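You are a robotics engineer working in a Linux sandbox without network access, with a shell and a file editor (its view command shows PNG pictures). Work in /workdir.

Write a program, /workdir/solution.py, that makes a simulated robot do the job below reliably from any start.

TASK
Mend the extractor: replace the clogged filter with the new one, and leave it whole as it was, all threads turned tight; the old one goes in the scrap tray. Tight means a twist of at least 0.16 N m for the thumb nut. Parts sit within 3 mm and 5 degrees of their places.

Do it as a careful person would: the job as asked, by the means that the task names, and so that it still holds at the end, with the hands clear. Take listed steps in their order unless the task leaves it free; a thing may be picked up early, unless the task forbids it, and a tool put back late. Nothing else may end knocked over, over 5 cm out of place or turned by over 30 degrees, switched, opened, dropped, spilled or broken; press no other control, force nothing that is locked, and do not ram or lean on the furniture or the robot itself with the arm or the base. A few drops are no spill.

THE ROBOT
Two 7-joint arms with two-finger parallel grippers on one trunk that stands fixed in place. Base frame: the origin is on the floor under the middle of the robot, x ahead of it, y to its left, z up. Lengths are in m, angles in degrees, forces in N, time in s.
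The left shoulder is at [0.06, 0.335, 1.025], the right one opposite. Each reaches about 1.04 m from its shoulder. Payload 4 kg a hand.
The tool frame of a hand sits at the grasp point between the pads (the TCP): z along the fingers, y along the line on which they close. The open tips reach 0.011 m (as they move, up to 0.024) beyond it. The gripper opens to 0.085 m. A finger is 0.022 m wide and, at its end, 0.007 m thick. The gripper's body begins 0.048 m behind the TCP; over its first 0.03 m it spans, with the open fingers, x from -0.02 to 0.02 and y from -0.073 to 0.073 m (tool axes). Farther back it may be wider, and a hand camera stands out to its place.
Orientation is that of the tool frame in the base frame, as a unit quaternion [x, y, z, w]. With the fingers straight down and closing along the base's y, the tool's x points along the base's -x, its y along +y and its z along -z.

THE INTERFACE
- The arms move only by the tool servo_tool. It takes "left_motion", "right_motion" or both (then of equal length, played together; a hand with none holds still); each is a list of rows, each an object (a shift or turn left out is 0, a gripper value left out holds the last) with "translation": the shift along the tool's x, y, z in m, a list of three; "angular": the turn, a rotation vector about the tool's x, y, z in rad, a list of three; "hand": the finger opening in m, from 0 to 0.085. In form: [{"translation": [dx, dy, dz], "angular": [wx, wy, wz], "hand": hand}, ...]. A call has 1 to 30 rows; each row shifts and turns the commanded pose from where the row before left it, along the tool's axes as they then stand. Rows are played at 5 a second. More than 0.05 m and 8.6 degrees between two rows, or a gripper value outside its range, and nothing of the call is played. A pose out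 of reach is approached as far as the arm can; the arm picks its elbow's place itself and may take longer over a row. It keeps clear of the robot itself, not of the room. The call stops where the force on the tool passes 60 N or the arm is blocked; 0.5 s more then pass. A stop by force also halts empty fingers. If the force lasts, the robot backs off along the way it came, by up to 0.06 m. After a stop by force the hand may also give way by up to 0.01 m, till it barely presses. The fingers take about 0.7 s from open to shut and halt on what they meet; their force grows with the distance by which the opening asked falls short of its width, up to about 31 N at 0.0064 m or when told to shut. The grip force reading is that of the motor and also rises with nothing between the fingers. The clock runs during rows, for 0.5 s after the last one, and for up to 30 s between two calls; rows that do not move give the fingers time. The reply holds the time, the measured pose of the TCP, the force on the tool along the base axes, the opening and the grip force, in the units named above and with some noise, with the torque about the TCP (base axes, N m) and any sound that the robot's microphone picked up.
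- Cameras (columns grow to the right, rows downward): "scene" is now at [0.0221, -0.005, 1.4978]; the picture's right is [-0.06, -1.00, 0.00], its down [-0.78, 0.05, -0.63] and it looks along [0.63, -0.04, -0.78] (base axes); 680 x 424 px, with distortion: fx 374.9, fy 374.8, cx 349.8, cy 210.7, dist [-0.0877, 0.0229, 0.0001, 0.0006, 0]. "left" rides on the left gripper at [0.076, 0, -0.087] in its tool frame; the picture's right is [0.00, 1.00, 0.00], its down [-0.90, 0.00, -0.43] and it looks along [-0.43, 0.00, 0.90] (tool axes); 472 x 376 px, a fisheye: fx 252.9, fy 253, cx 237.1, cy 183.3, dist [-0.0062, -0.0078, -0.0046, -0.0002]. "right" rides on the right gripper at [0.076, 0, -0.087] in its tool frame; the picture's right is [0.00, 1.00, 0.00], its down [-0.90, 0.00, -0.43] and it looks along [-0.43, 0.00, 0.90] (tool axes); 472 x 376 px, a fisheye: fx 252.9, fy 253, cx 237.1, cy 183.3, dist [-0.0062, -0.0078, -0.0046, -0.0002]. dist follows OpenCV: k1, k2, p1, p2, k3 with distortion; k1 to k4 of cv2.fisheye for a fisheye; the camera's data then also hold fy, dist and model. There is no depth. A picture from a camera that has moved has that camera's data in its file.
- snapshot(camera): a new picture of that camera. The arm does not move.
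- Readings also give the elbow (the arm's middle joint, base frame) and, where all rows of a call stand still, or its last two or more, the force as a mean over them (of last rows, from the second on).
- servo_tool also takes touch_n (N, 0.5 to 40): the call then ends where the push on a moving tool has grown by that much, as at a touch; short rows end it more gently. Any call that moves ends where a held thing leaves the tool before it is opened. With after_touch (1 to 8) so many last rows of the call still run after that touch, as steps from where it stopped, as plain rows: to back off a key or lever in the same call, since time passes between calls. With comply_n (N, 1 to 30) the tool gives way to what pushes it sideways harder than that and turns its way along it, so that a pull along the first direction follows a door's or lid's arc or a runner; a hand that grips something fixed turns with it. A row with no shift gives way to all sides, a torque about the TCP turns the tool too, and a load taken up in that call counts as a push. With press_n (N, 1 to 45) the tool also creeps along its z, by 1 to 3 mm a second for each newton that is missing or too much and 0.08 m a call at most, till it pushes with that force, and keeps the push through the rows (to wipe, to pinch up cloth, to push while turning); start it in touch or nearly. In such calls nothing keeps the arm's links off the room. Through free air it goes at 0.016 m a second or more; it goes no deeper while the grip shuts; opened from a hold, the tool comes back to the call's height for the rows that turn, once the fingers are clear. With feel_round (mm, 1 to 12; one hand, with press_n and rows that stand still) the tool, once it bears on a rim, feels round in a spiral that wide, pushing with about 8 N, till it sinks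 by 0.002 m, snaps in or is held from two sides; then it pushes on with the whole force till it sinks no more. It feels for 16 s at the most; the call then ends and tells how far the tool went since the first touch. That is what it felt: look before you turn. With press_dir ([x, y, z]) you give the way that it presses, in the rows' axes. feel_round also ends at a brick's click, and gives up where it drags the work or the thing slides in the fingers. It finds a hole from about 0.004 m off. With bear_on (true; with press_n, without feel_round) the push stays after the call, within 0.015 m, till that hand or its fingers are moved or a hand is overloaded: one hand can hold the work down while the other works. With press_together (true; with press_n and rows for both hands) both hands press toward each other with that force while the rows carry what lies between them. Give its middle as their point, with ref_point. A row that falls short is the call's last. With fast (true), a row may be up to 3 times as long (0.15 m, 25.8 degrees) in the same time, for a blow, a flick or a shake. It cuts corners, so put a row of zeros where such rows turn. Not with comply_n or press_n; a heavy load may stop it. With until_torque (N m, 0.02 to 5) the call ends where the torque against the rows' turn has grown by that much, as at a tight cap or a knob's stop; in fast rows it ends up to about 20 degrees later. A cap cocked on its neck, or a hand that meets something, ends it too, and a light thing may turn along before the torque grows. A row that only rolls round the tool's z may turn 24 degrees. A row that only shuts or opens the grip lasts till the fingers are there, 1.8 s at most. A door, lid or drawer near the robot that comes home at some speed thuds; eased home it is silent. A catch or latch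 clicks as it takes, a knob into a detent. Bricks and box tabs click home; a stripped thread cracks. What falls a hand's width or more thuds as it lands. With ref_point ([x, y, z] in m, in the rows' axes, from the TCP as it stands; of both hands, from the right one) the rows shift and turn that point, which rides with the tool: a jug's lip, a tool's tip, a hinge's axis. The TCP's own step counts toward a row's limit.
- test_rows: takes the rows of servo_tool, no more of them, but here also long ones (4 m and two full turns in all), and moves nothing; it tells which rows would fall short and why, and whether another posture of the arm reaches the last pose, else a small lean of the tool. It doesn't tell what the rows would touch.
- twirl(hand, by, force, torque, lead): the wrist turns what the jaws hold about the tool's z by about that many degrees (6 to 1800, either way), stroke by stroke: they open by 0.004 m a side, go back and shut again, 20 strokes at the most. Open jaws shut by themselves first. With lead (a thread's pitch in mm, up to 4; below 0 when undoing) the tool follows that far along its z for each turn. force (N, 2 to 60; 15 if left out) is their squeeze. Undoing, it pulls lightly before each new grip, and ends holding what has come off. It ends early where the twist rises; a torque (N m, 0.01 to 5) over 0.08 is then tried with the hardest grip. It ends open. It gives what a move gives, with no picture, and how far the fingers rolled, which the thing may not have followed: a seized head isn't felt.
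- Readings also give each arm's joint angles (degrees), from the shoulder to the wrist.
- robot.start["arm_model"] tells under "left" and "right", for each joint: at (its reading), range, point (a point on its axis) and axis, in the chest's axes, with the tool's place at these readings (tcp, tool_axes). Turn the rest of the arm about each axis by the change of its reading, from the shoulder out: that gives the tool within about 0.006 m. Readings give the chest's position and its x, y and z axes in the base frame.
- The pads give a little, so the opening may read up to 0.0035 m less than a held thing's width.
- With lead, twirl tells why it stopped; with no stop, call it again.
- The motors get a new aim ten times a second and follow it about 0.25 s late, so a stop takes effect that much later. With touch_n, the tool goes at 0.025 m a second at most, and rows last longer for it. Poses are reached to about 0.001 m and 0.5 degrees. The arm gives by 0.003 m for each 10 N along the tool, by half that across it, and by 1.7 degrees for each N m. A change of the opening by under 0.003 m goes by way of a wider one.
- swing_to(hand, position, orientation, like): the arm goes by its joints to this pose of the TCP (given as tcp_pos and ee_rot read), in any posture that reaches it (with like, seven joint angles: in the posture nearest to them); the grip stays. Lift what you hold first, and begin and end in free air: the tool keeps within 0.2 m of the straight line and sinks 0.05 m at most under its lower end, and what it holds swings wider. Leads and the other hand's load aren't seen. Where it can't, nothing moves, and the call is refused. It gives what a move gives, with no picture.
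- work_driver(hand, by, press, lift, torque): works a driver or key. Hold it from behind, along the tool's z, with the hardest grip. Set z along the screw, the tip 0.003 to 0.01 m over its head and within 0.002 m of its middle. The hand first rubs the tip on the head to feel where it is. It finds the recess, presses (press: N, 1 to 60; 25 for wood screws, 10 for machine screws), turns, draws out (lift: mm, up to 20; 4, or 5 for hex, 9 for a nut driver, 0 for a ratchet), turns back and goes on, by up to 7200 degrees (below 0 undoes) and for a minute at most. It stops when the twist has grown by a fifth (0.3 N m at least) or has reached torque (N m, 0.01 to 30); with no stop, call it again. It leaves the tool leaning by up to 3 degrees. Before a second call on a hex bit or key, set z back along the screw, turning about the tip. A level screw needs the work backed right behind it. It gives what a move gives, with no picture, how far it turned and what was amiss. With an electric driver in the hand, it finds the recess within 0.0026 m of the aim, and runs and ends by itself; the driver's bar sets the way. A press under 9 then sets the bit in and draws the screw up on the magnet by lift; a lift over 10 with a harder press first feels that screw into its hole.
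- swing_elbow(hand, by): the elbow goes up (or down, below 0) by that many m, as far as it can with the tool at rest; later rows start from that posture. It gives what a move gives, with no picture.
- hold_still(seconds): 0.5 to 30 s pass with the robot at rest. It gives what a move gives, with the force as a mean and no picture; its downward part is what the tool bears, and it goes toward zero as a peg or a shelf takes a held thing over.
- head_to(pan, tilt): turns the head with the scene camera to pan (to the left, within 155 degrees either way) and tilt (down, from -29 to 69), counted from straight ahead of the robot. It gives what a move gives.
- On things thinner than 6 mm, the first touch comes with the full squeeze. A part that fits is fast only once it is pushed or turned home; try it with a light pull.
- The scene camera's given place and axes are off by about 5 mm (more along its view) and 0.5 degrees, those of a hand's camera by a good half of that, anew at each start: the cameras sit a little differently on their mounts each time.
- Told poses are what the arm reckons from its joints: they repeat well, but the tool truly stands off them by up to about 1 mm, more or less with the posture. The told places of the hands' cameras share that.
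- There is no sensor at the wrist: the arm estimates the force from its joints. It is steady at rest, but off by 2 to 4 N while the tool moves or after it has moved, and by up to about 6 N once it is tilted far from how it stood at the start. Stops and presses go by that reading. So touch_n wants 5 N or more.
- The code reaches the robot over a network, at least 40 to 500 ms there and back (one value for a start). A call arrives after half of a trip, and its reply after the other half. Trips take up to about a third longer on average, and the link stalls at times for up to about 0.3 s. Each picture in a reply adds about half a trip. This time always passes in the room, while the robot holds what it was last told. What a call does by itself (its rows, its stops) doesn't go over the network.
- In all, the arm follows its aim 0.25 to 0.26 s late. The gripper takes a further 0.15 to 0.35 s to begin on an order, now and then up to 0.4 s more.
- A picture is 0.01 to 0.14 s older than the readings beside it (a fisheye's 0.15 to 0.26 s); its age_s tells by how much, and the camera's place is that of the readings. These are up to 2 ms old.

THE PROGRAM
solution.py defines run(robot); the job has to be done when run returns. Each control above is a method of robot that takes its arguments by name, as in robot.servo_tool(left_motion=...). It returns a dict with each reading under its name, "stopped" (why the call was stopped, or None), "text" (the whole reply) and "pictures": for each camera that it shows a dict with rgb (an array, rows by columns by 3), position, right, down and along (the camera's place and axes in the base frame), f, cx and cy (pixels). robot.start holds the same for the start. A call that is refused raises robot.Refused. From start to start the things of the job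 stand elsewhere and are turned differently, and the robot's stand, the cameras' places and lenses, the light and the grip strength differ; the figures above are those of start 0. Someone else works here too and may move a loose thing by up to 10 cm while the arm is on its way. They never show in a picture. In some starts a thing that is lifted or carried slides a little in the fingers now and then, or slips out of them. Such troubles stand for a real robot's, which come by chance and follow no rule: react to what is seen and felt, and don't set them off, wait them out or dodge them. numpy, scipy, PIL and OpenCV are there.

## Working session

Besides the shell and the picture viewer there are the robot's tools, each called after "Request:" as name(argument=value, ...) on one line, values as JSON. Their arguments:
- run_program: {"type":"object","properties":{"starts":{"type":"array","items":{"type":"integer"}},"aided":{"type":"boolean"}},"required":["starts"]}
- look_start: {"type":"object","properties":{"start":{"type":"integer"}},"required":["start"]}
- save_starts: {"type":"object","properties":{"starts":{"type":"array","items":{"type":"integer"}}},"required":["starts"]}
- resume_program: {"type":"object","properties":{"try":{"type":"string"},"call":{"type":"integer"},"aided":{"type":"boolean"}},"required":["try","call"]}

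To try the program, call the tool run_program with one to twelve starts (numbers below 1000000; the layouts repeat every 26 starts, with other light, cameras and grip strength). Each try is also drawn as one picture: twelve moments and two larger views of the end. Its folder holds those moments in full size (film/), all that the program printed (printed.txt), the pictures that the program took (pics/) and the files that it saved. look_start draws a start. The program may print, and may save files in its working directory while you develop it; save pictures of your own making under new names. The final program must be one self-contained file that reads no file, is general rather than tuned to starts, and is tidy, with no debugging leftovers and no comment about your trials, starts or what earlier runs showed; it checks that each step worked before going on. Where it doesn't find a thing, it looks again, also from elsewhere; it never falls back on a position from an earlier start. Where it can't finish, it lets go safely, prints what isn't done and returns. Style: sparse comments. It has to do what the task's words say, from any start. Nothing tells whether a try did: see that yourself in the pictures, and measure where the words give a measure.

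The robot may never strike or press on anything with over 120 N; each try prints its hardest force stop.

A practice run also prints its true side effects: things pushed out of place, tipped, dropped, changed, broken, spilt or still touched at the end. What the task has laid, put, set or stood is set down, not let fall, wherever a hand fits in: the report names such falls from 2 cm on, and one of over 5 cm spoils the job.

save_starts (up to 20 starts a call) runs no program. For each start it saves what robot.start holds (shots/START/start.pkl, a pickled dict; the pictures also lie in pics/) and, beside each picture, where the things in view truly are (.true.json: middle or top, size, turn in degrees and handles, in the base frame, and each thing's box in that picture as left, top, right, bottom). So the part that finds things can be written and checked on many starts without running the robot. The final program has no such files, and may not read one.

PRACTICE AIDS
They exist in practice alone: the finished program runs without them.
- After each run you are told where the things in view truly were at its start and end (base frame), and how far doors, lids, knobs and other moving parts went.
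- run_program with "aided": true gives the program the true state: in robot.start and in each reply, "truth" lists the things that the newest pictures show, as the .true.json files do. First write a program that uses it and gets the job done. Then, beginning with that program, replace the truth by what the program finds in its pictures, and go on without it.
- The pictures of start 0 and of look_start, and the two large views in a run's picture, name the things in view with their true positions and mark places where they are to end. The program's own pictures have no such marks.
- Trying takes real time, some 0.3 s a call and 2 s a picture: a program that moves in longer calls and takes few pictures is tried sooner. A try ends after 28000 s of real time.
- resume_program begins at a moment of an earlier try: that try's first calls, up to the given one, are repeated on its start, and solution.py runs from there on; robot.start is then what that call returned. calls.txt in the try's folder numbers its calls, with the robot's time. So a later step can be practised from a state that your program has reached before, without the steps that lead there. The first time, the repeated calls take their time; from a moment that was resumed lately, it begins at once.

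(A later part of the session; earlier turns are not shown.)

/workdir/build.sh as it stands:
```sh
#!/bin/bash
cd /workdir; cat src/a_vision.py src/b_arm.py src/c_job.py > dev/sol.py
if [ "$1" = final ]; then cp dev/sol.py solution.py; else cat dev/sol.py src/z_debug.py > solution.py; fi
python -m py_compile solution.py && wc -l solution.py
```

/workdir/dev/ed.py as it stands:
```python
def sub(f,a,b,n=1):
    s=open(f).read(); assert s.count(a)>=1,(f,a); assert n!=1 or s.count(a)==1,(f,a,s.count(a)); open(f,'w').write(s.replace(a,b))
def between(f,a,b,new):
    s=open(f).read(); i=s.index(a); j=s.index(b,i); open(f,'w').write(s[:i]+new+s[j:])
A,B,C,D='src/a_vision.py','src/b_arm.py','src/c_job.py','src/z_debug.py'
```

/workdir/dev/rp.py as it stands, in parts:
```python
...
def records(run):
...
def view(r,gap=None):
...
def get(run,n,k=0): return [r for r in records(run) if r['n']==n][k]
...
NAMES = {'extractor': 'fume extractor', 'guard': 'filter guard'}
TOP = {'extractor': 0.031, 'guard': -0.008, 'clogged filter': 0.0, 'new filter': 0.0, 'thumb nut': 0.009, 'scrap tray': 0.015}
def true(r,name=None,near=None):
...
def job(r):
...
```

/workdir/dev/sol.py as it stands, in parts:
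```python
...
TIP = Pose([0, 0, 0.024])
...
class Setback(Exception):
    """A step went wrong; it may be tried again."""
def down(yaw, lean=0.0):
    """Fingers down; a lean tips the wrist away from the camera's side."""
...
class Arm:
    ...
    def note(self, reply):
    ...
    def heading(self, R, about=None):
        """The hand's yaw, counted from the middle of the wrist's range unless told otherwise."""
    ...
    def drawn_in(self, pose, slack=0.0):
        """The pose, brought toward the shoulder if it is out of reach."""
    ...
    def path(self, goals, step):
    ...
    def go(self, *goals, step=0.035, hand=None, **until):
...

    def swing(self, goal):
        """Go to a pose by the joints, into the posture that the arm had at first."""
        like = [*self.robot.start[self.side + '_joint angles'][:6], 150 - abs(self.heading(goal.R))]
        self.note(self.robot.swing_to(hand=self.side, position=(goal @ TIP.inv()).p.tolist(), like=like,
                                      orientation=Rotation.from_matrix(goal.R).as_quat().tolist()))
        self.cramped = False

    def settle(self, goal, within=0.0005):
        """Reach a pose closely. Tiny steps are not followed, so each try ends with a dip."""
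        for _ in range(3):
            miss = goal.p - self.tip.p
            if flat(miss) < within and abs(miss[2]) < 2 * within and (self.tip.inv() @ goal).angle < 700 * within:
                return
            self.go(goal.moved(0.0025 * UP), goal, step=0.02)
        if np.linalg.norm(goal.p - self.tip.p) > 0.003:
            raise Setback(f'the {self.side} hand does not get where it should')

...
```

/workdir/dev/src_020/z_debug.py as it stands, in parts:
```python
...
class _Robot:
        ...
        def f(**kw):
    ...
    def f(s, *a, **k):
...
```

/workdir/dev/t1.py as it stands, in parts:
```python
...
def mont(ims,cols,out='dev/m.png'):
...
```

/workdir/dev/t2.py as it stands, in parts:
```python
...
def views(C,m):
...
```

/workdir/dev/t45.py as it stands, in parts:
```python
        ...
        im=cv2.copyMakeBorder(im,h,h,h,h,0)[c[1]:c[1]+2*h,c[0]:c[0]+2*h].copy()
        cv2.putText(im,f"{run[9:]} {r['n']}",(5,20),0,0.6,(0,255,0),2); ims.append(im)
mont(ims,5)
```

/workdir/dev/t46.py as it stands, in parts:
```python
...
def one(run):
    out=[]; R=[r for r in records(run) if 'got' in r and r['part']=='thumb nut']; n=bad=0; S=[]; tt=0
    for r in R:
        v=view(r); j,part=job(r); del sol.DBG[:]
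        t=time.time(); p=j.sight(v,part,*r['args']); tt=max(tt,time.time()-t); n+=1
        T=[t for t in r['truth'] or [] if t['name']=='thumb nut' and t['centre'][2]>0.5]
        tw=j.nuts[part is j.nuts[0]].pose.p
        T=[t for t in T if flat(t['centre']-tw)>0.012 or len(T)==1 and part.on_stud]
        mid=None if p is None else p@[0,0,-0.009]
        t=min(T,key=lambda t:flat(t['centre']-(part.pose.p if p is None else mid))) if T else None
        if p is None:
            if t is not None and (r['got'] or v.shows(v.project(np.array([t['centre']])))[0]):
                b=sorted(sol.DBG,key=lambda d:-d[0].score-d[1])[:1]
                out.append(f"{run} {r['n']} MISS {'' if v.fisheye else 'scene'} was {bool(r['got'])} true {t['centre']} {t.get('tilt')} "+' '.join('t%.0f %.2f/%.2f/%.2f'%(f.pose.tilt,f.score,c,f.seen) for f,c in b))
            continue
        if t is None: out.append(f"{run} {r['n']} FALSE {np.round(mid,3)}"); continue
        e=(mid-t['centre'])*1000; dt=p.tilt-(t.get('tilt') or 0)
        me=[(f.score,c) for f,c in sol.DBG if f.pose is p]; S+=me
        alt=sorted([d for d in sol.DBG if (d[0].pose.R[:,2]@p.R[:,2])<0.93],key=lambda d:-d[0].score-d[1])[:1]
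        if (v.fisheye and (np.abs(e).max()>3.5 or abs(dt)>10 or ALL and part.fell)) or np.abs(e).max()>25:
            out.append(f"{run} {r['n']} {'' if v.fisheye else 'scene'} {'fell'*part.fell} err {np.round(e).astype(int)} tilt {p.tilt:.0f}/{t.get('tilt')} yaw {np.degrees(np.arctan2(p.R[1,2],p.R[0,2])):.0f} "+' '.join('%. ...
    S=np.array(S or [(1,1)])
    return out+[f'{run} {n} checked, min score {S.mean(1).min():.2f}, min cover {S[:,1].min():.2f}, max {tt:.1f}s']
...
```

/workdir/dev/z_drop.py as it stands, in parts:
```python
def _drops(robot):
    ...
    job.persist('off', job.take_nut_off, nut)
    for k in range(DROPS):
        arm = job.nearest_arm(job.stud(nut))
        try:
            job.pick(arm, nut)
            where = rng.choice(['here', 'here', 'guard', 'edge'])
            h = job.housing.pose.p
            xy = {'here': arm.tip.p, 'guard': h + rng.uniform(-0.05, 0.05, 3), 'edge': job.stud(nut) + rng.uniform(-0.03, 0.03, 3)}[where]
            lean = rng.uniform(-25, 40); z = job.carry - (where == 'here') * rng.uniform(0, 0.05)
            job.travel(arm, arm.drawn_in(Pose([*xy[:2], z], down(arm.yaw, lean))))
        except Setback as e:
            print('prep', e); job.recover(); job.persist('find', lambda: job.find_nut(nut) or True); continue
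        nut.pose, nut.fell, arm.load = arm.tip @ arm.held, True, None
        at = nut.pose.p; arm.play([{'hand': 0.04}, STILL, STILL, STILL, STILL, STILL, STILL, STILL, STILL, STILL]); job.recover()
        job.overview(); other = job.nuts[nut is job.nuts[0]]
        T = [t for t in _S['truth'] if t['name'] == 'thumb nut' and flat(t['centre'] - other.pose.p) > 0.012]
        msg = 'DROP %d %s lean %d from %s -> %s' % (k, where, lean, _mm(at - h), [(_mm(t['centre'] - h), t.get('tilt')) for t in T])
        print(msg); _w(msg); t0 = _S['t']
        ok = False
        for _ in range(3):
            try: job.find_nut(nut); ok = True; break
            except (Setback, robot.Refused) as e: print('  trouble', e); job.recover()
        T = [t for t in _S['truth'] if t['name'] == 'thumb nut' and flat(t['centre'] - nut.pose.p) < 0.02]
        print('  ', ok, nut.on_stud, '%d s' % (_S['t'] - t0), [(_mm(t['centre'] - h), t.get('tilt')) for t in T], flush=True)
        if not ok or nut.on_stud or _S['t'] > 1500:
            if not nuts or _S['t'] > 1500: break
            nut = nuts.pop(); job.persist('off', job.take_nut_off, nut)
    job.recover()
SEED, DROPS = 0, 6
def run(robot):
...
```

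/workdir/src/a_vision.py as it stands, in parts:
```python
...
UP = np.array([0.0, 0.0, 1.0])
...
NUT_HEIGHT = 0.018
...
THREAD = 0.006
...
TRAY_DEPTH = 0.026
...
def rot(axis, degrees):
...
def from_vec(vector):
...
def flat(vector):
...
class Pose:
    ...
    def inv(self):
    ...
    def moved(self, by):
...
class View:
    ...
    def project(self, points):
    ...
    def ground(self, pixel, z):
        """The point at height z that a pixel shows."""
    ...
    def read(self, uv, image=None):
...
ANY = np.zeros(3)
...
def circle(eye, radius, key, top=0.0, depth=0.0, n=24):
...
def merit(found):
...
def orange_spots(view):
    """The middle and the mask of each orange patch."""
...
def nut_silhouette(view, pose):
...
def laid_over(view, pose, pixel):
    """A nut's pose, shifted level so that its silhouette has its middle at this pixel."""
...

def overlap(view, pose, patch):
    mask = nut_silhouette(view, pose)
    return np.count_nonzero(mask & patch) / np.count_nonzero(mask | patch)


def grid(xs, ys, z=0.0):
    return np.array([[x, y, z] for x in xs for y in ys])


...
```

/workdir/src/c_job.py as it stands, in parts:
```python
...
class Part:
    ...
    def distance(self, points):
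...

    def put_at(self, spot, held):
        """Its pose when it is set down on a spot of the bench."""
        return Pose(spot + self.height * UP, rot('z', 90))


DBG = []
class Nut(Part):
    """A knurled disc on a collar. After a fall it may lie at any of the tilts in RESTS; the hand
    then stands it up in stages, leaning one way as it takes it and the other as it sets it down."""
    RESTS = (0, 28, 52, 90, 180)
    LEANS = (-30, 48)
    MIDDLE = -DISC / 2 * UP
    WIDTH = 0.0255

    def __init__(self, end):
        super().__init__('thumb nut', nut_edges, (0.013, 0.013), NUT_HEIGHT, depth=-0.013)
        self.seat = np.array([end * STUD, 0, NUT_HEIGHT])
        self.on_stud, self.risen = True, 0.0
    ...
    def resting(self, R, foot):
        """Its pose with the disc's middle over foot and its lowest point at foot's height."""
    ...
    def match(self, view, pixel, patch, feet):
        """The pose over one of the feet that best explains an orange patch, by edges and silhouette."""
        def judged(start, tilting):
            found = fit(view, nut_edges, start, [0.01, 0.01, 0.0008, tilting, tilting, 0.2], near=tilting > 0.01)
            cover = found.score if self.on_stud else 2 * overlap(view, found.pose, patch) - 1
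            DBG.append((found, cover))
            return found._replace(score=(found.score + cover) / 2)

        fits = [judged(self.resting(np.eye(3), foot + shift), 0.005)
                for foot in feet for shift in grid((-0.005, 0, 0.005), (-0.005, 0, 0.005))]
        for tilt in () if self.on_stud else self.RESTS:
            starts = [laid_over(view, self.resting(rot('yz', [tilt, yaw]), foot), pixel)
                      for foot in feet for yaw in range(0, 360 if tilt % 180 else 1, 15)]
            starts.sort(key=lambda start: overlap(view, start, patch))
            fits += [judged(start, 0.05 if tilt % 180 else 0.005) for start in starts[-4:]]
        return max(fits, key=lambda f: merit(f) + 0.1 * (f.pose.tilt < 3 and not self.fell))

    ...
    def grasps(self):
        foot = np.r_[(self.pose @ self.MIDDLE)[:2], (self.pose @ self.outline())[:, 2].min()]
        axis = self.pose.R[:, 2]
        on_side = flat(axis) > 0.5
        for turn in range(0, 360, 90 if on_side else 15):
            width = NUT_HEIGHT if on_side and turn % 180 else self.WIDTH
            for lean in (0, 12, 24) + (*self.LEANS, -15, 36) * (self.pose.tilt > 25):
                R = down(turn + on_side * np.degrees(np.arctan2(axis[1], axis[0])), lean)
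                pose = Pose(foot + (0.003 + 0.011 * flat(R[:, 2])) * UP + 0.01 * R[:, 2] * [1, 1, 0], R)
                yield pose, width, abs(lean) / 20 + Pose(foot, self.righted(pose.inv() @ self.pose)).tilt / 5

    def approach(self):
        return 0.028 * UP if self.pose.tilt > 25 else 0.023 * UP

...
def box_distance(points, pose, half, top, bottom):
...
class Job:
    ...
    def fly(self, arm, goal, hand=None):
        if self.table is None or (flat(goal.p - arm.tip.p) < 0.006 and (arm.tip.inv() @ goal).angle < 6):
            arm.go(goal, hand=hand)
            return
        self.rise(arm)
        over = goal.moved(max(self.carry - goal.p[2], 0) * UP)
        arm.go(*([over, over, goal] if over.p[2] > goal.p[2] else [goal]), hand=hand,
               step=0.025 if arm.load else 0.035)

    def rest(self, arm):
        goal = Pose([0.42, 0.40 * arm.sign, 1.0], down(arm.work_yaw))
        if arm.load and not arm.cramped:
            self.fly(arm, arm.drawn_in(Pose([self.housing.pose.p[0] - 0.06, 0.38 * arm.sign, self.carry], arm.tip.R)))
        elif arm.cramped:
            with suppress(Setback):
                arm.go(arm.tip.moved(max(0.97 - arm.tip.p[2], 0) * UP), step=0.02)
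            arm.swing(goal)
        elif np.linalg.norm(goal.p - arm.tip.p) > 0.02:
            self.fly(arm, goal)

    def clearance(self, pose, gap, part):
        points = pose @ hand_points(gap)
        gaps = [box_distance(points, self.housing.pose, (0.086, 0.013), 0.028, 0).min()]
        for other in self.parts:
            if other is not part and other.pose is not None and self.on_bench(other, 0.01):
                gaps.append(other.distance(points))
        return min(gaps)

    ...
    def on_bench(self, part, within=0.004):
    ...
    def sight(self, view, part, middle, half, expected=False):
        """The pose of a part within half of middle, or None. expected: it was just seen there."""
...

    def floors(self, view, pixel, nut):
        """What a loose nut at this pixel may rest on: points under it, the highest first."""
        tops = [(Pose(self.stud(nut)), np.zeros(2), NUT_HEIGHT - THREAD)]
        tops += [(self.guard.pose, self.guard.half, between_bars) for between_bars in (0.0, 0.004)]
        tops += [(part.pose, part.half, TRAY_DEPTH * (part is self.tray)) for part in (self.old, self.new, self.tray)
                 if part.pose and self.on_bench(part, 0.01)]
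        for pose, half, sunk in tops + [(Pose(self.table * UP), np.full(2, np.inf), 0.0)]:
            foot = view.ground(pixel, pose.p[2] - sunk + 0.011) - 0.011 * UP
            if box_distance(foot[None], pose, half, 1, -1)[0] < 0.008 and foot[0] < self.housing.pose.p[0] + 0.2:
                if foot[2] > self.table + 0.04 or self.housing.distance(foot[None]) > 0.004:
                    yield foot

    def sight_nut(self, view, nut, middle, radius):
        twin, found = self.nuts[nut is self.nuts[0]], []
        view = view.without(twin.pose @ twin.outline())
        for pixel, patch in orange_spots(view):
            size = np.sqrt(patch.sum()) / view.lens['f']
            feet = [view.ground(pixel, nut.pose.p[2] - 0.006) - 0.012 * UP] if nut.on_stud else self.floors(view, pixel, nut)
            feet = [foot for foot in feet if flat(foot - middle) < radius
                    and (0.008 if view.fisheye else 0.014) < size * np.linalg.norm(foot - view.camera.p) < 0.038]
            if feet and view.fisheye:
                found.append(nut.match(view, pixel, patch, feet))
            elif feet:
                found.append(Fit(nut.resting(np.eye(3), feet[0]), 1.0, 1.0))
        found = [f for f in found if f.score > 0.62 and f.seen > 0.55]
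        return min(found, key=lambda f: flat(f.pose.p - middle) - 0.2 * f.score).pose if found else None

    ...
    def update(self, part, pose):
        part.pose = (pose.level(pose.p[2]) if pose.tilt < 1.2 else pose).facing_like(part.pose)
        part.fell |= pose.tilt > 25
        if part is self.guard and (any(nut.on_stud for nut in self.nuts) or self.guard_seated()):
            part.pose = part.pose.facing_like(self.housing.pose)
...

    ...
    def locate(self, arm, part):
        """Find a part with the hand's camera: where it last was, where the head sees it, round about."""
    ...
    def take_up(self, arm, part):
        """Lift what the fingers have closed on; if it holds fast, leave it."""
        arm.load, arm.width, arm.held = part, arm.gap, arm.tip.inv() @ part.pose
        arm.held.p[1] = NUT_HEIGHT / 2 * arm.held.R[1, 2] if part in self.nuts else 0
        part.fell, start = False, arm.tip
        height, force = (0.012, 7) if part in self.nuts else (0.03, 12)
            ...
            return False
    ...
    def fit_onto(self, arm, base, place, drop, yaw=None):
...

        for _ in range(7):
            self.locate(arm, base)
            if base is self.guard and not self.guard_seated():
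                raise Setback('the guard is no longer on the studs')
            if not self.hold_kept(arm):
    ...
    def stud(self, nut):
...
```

```bash
cd /workdir && cat > dev/t47.py <<'E'
import sys; sys.path[:0]=['dev']
from rp import *
ims=[]
for a in sys.argv[1:]:
    run,ns=a.split(':'); R=records(run)
    for n in map(int,ns.split(',')):
        r=min([q for q in R if q['part']=='thumb nut' and 'got' in q],key=lambda r:abs(r['n']-n)); v=view(r)
        im=v.rgb[:,:,::-1].clip(0,255).astype('u1').copy()
        for px,m in orange_spots(v):
            cs,_=cv2.findContours(np.uint8(m),cv2.RETR_LIST,cv2.CHAIN_APPROX_NONE); cv2.drawContours(im,cs,-1,(0,255,0),1)
        T=true(r,near=r['last'][0]); c=v.project(T.p-0.009*UP).astype(int)
        print(run,n,'nut',v.rgb[c[1]-4,c[0]+5].round(),'around',[v.rgb[np.clip(c[1]+a,0,375),np.clip(c[0]+b,0,471)].round().tolist() for a,b in ((0,30),(0,-30),(30,0),(-30,0))])
        cv2.putText(im,f"{run[9:]} {r['n']}",(5,20),0,0.6,(0,255,0),2); ims.append(cv2.resize(im,(472,376)))
mont(ims,3)
E
python dev/t47.py 020_start21:70,192,90,115 020_start0:442,460
```

```text
020_start21 70 nut [162.  98.  87.] around [[183.0, 178.0, 165.0], [158.0, 152.0, 139.0], [201.0, 195.0, 178.0], [92.0, 87.0, 78.0]]
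020_start21 192 nut [122.  58.  31.] around [[173.0, 172.0, 177.0], [207.0, 200.0, 183.0], [215.0, 208.0, 193.0], [209.0, 203.0, 186.0]]
020_start21 90 nut [169.  85.  56.] around [[209.0, 202.0, 186.0], [206.0, 199.0, 183.0], [198.0, 191.0, 174.0], [209.0, 202.0, 188.0]]
020_start21 115 nut [225. 121.  75.] around [[214.0, 205.0, 191.0], [209.0, 205.0, 187.0], [208.0, 203.0, 188.0], [210.0, 203.0, 187.0]]
020_start0 442 nut [104.  51.  30.] around [[37.0, 31.0, 24.0], [38.0, 36.0, 35.0], [89.0, 80.0, 76.0], [46.0, 23.0, 15.0]]
020_start0 460 nut [210.  97.  46.] around [[209.0, 97.0, 44.0], [103.0, 86.0, 78.0], [140.0, 137.0, 136.0], [212.0, 97.0, 46.0]]
```

View /workdir/dev/m.png

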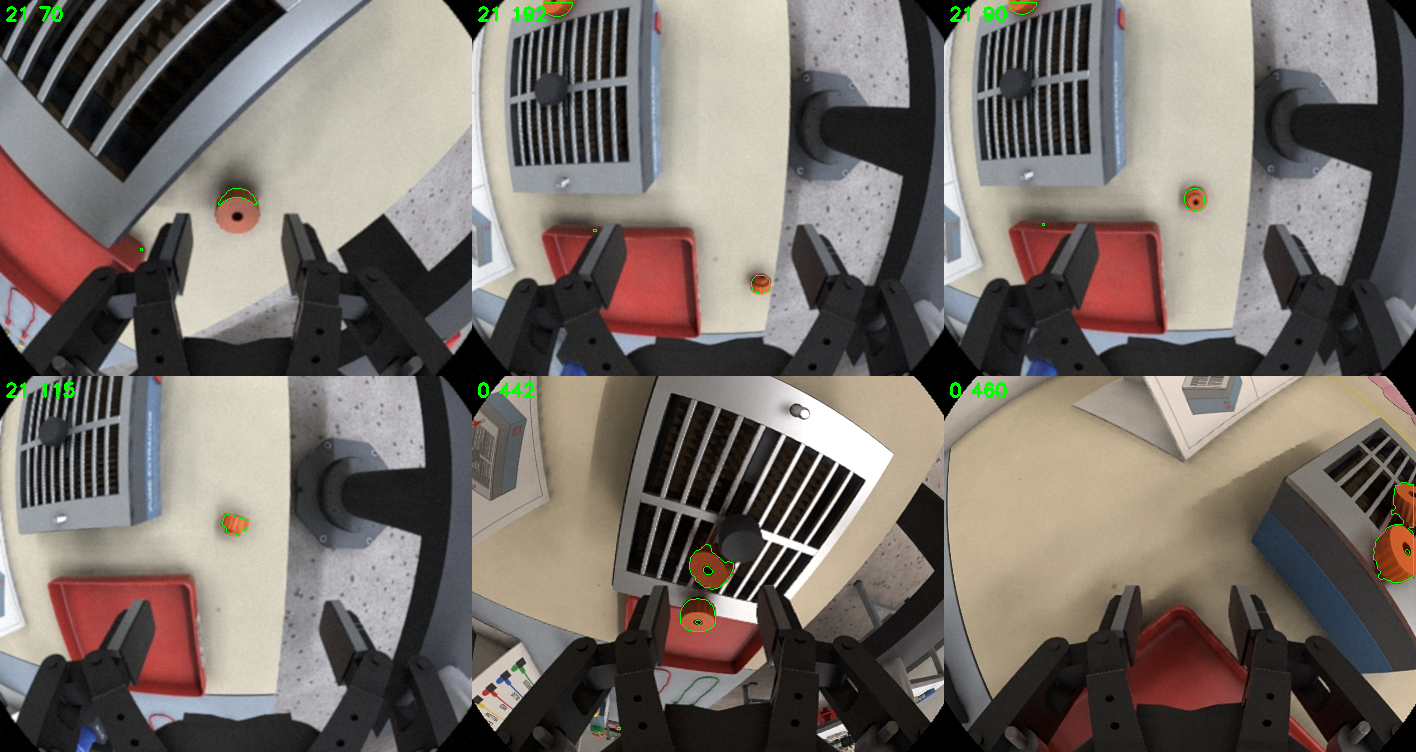

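```bash
cd /workdir && python - <<'E'
import sys; sys.path[:0]=['dev']
from ed import *
between(A,'def overlap(view','def grid(','''def overlap(view, pose, patch):
    """How well a nut's silhouette covers an orange patch and keeps to what is reddish."""
    mask = nut_silhouette(view, pose)
    r, g, b = view.rgb[mask].T
    return np.count_nonzero((g < 0.72 * r) & (b < 0.66 * r)) / np.count_nonzero(mask | patch)


''')
between(C,'    def floors(self','    def sight_nut(self','''    def floors(self, view, pixel, nut):
        """What a loose nut at this pixel may rest on: points under it, the highest first."""
        tops = [(Pose(self.stud(nut)), np.zeros(2), NUT_HEIGHT - THREAD), (self.guard.pose, self.guard.half, 0.0)]
        tops += [(part.pose, part.half, TRAY_DEPTH * (part is self.tray)) for part in (self.old, self.new, self.tray)
                 if part.pose and self.on_bench(part, 0.01)]
        for pose, half, sunk in tops + [(Pose(self.table * UP), np.full(2, np.inf), 0.0)]:
            foot = view.ground(pixel, pose.p[2] - sunk + 0.011) - 0.011 * UP
            outside = box_distance(foot[None], pose, half, 1, -1)[0]
            in_housing = self.housing.distance(foot[None] + 0.011 * UP) < 0.004
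            if outside < 0.008 and not in_housing and foot[0] < self.housing.pose.p[0] + 0.2:
                yield foot
            if outside < -0.008:
                return

''')
sub(C,"found = [f for f in found if f.score > 0.62 and f.seen > 0.55]","found = [f for f in found if f.score > (0.55 if nut.fell else 0.62) and f.seen > 0.55]")
sub(C,'''        for tilt in () if self.on_stud else self.RESTS:
            starts = [laid_over(view, self.resting(rot('yz', [tilt, yaw]), foot), pixel)''','''        for tilt, sunk in () if self.on_stud else self.RESTS:
            starts = [laid_over(view, self.resting(rot('yz', [tilt, yaw]), foot - sunk * UP), pixel)''')
sub(C,'RESTS = (0, 28, 52, 90, 180)','RESTS = ((0, 0), (28, 0.0045), (52, 0), (90, 0), (180, 0))')
E
./build.sh; timeout 570 python dev/t46.py 020_start0 020_start21 020_start16 016_start13 017_start13 018_start21 019_start21 015_start12 015_start13 015_start21 015_start15
```

```text
1581 solution.py
020_start0 174  fell err [1 1 1] tilt 54/90 yaw 87 0.66/0.88 alt t90 0.63/0.87
020_start0 371  fell err [0 0 0] tilt 0/180 yaw 36 0.92/0.94 alt t180 0.88/0.97
020_start0 460 MISS  was False true [0.653, 0.07, 0.83] 28 t28 0.74/0.93/0.45
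020_start0 61 checked, min score 0.61, min cover 0.64, max 1.4s
020_start21 192 MISS  was False true [0.419, 0.164, 0.753] 90 
020_start21 242 MISS scene was False true [0.615, -0.105, 0.829] 28 
020_start21 263 MISS scene was False true [0.615, -0.105, 0.829] 28 
020_start21 284 MISS scene was False true [0.615, -0.105, 0.829] 28 
020_start21 65 checked, min score 0.75, min cover 0.75, max 0.4s
020_start16 205  fell err [ 0  1 -1] tilt 0/180 yaw -93 0.93/0.98 alt t180 0.91/0.98
020_start16 69 checked, min score 0.81, min cover 0.82, max 0.9smultiprocessing.pool.RemoteTraceback: 
"""
Traceback (most recent call last):
  File "/workdir/dev/t46.py", line 8, in one
    out=[]; R=[r for r in records(run) if 'got' in r and r['part']=='thumb nut']; n=bad=0; S=[]; tt=0
                          ~~~~~~~^^^^^
  File "/workdir/dev/rp.py", line 11, in records
    with open(d+'/views.pkl','rb') as f:
         ~~~~^^^^^^^^^^^^^^^^^^^^^
FileNotFoundError: [Errno 2] No such file or directory: 'runs/016_start13/views.pkl'
"""

The above exception was the direct cause of the following exception:

Traceback (most recent call last):
  File "/workdir/dev/t46.py", line 31, in <module>
    for o in P.imap(one,[a for a in sys.argv[1:] if a!='all']): print('\n'.join(o),flush=True)
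             ~~~~~~^^^^^^^^^^^^^^^^^^^^^^^^^^^^^^^^^^^^^^^^^^^
FileNotFoundError: [Errno 2] No such file or directory: 'runs/016_start13/views.pkl'
```

```bash
cd /workdir && cat > dev/t48.py <<'E'
import sys; sys.path[:0]=['dev']
from rp import *
from multiprocessing import Pool
cv2.setNumThreads(1)
def one(run):
    out=[]
    if not os.path.exists(f'runs/{run}/views.pkl'): return out
    for r in records(run):
        if 'got' not in r or r['part']!='thumb nut' or 'parts' not in r: continue
        v=view(r); j,part=job(r); del sol.DBG[:]
        if part.on_stud or not v.fisheye: continue
        p=j.sight(v,part,*r['args'])
        T=[t for t in r['truth'] or [] if t['name']=='thumb nut' and p and flat(t['centre']-p.p)<0.01]
        if not T or T[0].get('tilt') not in (0,180): continue
        D=[(f.pose.tilt,(f.score+c)/2) for f,c in sol.DBG if flat(f.pose.p-p.p)<0.01]
        b=lambda lo,hi: max([s for t,s in D if lo<=t<=hi] or [0])
        out.append((T[0]['tilt'],b(0,5),b(175,180),b(10,170),np.linalg.norm(v.camera.p-p.p)))
    return out
with Pool(2) as P: X=np.array(sum(P.map(one,sys.argv[1:]),[]))
for t in (0,180):
    Y=X[X[:,0]==t]; d=np.sort(Y[:,1]-Y[:,2]); print(t,len(Y),'up-down',np.round(d[:8],2),np.round(d[-8:],2),'min score',np.round(np.sort(Y[:,1+(t>0)])[:5],2),'vs other',np.round(np.sort(Y[:,1+(t>0)]-Y[:,3])[:6],2))
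E
timeout 570 python dev/t48.py 020_start{0,21,16} 017_start13 018_start21 019_start21 015_start{12,13,14,15,17,18,19,20,21,23,24,25} 014_start{0,1,2,4,5,6,7,8,9,10,11,22}
```

```text
0 193 up-down [0.01 0.01 0.01 0.02 0.03 0.03 0.03 0.03] [0.46 0.49 0.52 0.53 0.53 0.53 0.54 0.59] min score [0.75 0.75 0.8  0.81 0.84] vs other [0.07 0.09 0.09 0.09 0.1  0.11]
180 29 up-down [-0.3  -0.3  -0.3  -0.3  -0.29 -0.28 -0.28 -0.27] [-0.04 -0.03 -0.03 -0.02 -0.02 -0.01  0.    0.01] min score [0.82 0.82 0.87 0.87 0.87] vs other [0.01 0.06 0.07 0.07 0.1  0.11]
```

```bash
cd /workdir && python - <<'E'
s=open('dev/t48.py').read()
s=s.replace("        out.append((T[0]['tilt'],","""        U=max([d for d in sol.DBG if d[0].pose.tilt<5 and flat(d[0].pose.p-p.p)<0.01] or [None],key=lambda d:d and d[0].score+d[1])
        if U is None: continue
        face=np.vstack([circle(UP,q,ANY)[:,:3] for q in (0.0055,0.007,0.0085,0.01)]); c=v.read(v.project(U[0].pose@face)).sum(-1)
        lo,mid,hi=np.percentile(c,[5,50,95])
        out.append((T[0]['tilt'],""").replace("np.linalg.norm(v.camera.p-p.p)))","np.linalg.norm(v.camera.p-p.p),(hi-lo)/mid))")
s+="""    print('  contrast',np.round(np.sort(Y[:,5])[:10],2),np.round(np.sort(Y[:,5])[-14:],2))
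    i=np.argsort(np.abs(Y[:,1]-Y[:,2]))[:12]; print(np.round(np.c_[Y[i,1]-Y[i,2],Y[i,4],Y[i,5]].T,2))
"""
open('dev/t48.py','w').write(s)
E
timeout 570 python dev/t48.py 020_start{0,21,16} 017_start13 018_start21 019_start21 015_start{12,13,14,15,17,18,19,20,21,23,24,25} 014_start{0,1,2,4,5,6,7,8,9,10,11,22}
```

```text
0 193 up-down [0.01 0.01 0.01 0.02 0.03 0.03 0.03 0.03] [0.46 0.49 0.52 0.53 0.53 0.53 0.54 0.59] min score [0.75 0.75 0.8  0.81 0.84] vs other [0.07 0.09 0.09 0.09 0.1  0.11]
  contrast [0.03 0.03 0.03 0.03 0.03 0.03 0.03 0.03 0.03 0.04] [0.23 0.23 0.24 0.24 0.26 0.27 0.29 0.3  0.3  0.32 0.33 0.35 0.35 0.36]
[[0.01 0.01 0.01 0.02 0.03 0.03 0.03 0.03 0.03 0.03 0.03 0.03]
 [0.25 0.25 0.24 0.24 0.24 0.24 0.24 0.25 0.24 0.25 0.24 0.24]
 [0.04 0.04 0.05 0.04 0.05 0.05 0.04 0.05 0.04 0.04 0.04 0.04]]
180 29 up-down [-0.3  -0.3  -0.3  -0.3  -0.29 -0.28 -0.28 -0.27] [-0.04 -0.03 -0.03 -0.02 -0.02 -0.01  0.    0.01] min score [0.82 0.82 0.87 0.87 0.87] vs other [0.01 0.06 0.07 0.07 0.1  0.11]
  contrast [0.26 0.41 0.41 0.41 0.43 0.43 0.43 0.44 0.44 0.44] [0.46 0.48 0.48 0.49 0.51 0.52 0.53 0.53 0.53 0.53 0.67 0.97 1.13 1.41]
[[ 0.    0.01 -0.01 -0.02 -0.02 -0.03 -0.03 -0.04 -0.04 -0.04 -0.05 -0.06]
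 [ 0.24  0.24  0.26  0.26  0.26  0.26  0.26  0.26  0.26  0.26  0.26  0.17]
 [ 0.45  0.51  0.43  0.44  0.49  0.41  0.46  0.43  0.45  0.43  0.41  0.67]]
```

```bash
cd /workdir && python - <<'E'
import sys; sys.path[:0]=['dev']
from ed import *
sub(A,'def grid(','''def mottling(view, pose):
    """How uneven a nut's top face looks; it is plain unless the collar points up."""
    face = np.vstack([circle(UP, radius, ANY)[:, :3] for radius in (0.0055, 0.007, 0.0085, 0.01)])
    dark, usual, light = np.percentile(view.read(view.project(pose @ face)).sum(-1) + 1, [5, 50, 95])
    return min((light - dark) / usual, 0.45)


def grid(''')
sub(C,'''        return max(fits, key=lambda f: merit(f) + 0.1 * (f.pose.tilt < 3 and not self.fell))''',
'''        favour = 0.06 if self.fell else 0.11
        return max(fits, key=lambda f: merit(f) + (f.pose.tilt < 3) * (favour - 0.3 * mottling(view, f.pose)))''')
# grasps
between(C,'''        foot = np.r_[(self.pose @ self.MIDDLE)[:2]''','''        for turn in range(0, 360, 90''','''        foot = self.pose @ self.MIDDLE - (0.006 if self.pose.tilt > 150 else 0.012) * UP
        axis = self.pose.R[:, 2]
        on_side = flat(axis) > 0.2
''')
sub(C,"for turn in range(0, 360, 90 if on_side else 15):","for turn in range(0, 360, 90 if flat(axis) > 0.96 else 180 if on_side else 15):")
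sub(C,"* (self.pose.tilt > 25):\n                R = down(turn","* (self.pose.tilt > 12):\n                R = down(turn")
sub(C,"return 0.028 * UP if self.pose.tilt > 25 else 0.023 * UP","return 0.028 * UP if self.pose.tilt > 12 else 0.023 * UP")
sub(C,"part.fell |= pose.tilt > 25","part.fell |= pose.tilt > 12")
# squaring
sub(C,'''    def put_at(self, spot, held):
        """Its pose when''','''    def squared(self, held, gap):
        """How it sits once the pads have closed on it."""
        return Pose(held.p * [1, 0, 1], held.R)

    def put_at(self, spot, held):
        """Its pose when''')
sub(C,'''    def put_at(self, spot, held):
        return self.resting''','''    def squared(self, held, gap):
        axis = held.R[:, 2]
        along = axis * ([1, 0, 1] if gap > 0.022 else [0, 1, 0])
        along /= np.linalg.norm(along)
        R = from_vec(np.cross(axis, along)) @ held.R
        return Pose((held @ self.MIDDLE) * [1, 0, 1] - R @ self.MIDDLE + [0, 0.003 * along[1], 0], R)

    def put_at(self, spot, held):
        return self.resting''')
sub(C,'''        arm.load, arm.width, arm.held = part, arm.gap, arm.tip.inv() @ part.pose
        arm.held.p[1] = NUT_HEIGHT / 2 * arm.held.R[1, 2] if part in self.nuts else 0
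''','''        arm.load, arm.width, arm.held = part, arm.gap, part.squared(arm.tip.inv() @ part.pose, arm.gap)
''')
# guarded descent, un-cramping
between(C,'''        over = goal.moved(max(self.carry''','''    def clearance(self''','''        over = goal.moved(max(self.carry - goal.p[2], 0) * UP)
        if arm.load:
            arm.go(*([over, over, goal] if over.p[2] > goal.p[2] else [goal]), step=0.025)
            return
        arm.go(over, hand=hand)
        if over.p[2] > goal.p[2] and arm.go(goal, step=0.01, touch_n=12):
            raise Setback(f'the {arm.side} hand met something on its way down')

    def rest(self, arm):
        goal = Pose([0.42, 0.40 * arm.sign, 1.0], down(arm.work_yaw))
        if arm.cramped:
            arm.uncramp(goal)
        elif arm.load:
            self.fly(arm, arm.drawn_in(Pose([self.housing.pose.p[0] - 0.06, 0.38 * arm.sign, self.carry], arm.tip.R)))
        elif np.linalg.norm(goal.p - arm.tip.p) > 0.02:
            self.fly(arm, goal)

''')
between(B,'    def swing(self','    def settle(','''    def uncramp(self, goal):
        """Lift the hand and the elbow and go to a pose, if possible in the posture that the arm had at first."""
        with suppress(Setback):
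            self.go(self.tip.moved(max(0.97 - self.tip.p[2], 0) * UP), step=0.02)
        self.cramped = False
        with suppress(self.robot.Refused):
            self.note(self.robot.swing_elbow(hand=self.side, by=0.2))
        like = [*self.robot.start[self.side + '_joint angles'][:6], 150 - abs(self.heading(goal.R))]
        try:
            self.note(self.robot.swing_to(hand=self.side, position=(goal @ TIP.inv()).p.tolist(), like=like,
                                          orientation=Rotation.from_matrix(goal.R).as_quat().tolist()))
        except self.robot.Refused:
            self.go(Pose([*self.tip.p[:2], max(self.tip.p[2], 0.97)], down(self.yaw)), goal, step=0.025)

''')
E
./build.sh; sed -i 's/for r in R:$/for r in [r for r in R if "parts" in r]:/; s/    out=\[\]; R=/    if not os.path.exists(f"runs\/{run}\/views.pkl"): return [run+" none"]\n    out=[]; R=/' dev/t46.py;  timeout 570 python dev/t46.py 020_start{0,21,16} 017_start13 018_start21 019_start21 015_start{12,13,14,15,17,18,19,20,21,23,24,25} 014_start{0,1,2,4,5,6,7,8,9,10,11,22} | cut -c1-150
```

```text
1608 solution.py
020_start0 174  fell err [1 1 1] tilt 54/90 yaw 87 0.66/0.88 alt t90 0.63/0.87
020_start0 460 MISS  was False true [0.653, 0.07, 0.83] 28 t28 0.74/0.93/0.45
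020_start0 61 checked, min score 0.61, min cover 0.64, max 1.3s
020_start21 192 MISS  was False true [0.419, 0.164, 0.753] 90 
020_start21 242 MISS scene was False true [0.615, -0.105, 0.829] 28 
020_start21 263 MISS scene was False true [0.615, -0.105, 0.829] 28 
020_start21 284 MISS scene was False true [0.615, -0.105, 0.829] 28 
020_start21 65 checked, min score 0.75, min cover 0.75, max 0.3s
020_start16 69 checked, min score 0.81, min cover 0.82, max 0.8s
017_start13 none
018_start21 none
019_start21 none
015_start12 88 checked, min score 0.74, min cover 0.74, max 0.2s
015_start13 39 checked, min score 0.77, min cover 0.77, max 0.2s
015_start14 28 checked, min score 0.79, min cover 0.79, max 0.5s
015_start15 29 checked, min score 0.81, min cover 0.81, max 0.2s
015_start17 26 checked, min score 0.75, min cover 0.75, max 0.5s
015_start18 26 checked, min score 0.79, min cover 0.79, max 0.8s
015_start19 26 checked, min score 0.70, min cover 0.70, max 0.2s
015_start20 27 checked, min score 0.81, min cover 0.81, max 0.5s
015_start21 30 checked, min score 0.83, min cover 0.83, max 0.2s
015_start23 26 checked, min score 0.77, min cover 0.77, max 0.2s
015_start24 26 checked, min score 0.78, min cover 0.78, max 0.7s
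015_start25 26 checked, min score 0.76, min cover 0.76, max 0.2s
014_start0 26 checked, min score 0.79, min cover 0.79, max 0.9s
014_start1 26 checked, min score 0.78, min cover 0.78, max 0.5s
014_start2 26 checked, min score 0.80, min cover 0.80, max 0.2s
014_start4 28 checked, min score 0.77, min cover 0.77, max 0.5s
014_start5 27 checked, min score 0.78, min cover 0.78, max 0.5s
014_start6 32 checked, min score 0.75, min cover 0.64, max 1.7s
014_start7 26 checked, min score 0.81, min cover 0.81, max 0.8s
014_start8 26 checked, min score 0.79, min cover 0.79, max 0.5s
014_start9 26 checked, min score 0.80, min cover 0.80, max 0.5s
014_start10 28 checked, min score 0.80, min cover 0.80, max 1.4s
014_start11 26 checked, min score 0.80, min cover 0.80, max 0.5s
014_start22 26 checked, min score 0.77, min cover 0.77, max 0.5s
```

```bash
cd /workdir && python - <<'E'
import sys; sys.path[:0]=['dev']
from ed import *
sub(C,'''        for _ in range(7):
            self.locate(arm, base)''','''        for _ in range(7):
            if arm.held.tilt < 130:
                raise Setback(f'the {part.name} is held too aslant')
            self.locate(arm, base)''')
sub('dev/z_drop.py','SEED, DROPS = 0, 6','SEED, DROPS = 1, 6')
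sub('dev/z_drop.py',"if not ok or nut.on_stud or _S['t'] > 1500:","if not ok and T: break\n        if not ok or nut.on_stud or _S['t'] > 1500:")
sub('dev/z_drop.py',"lean = rng.uniform(-25, 40);","lean = rng.uniform(-15, 25);")
E
sed -i 's/^            DBG.append((found, cover))$/            DBG.append((found, cover)); del DBG[:-900]/' src/c_job.py; ./build.sh; cat dev/z_drop.py >> solution.py
```

```text
1610 solution.py
```

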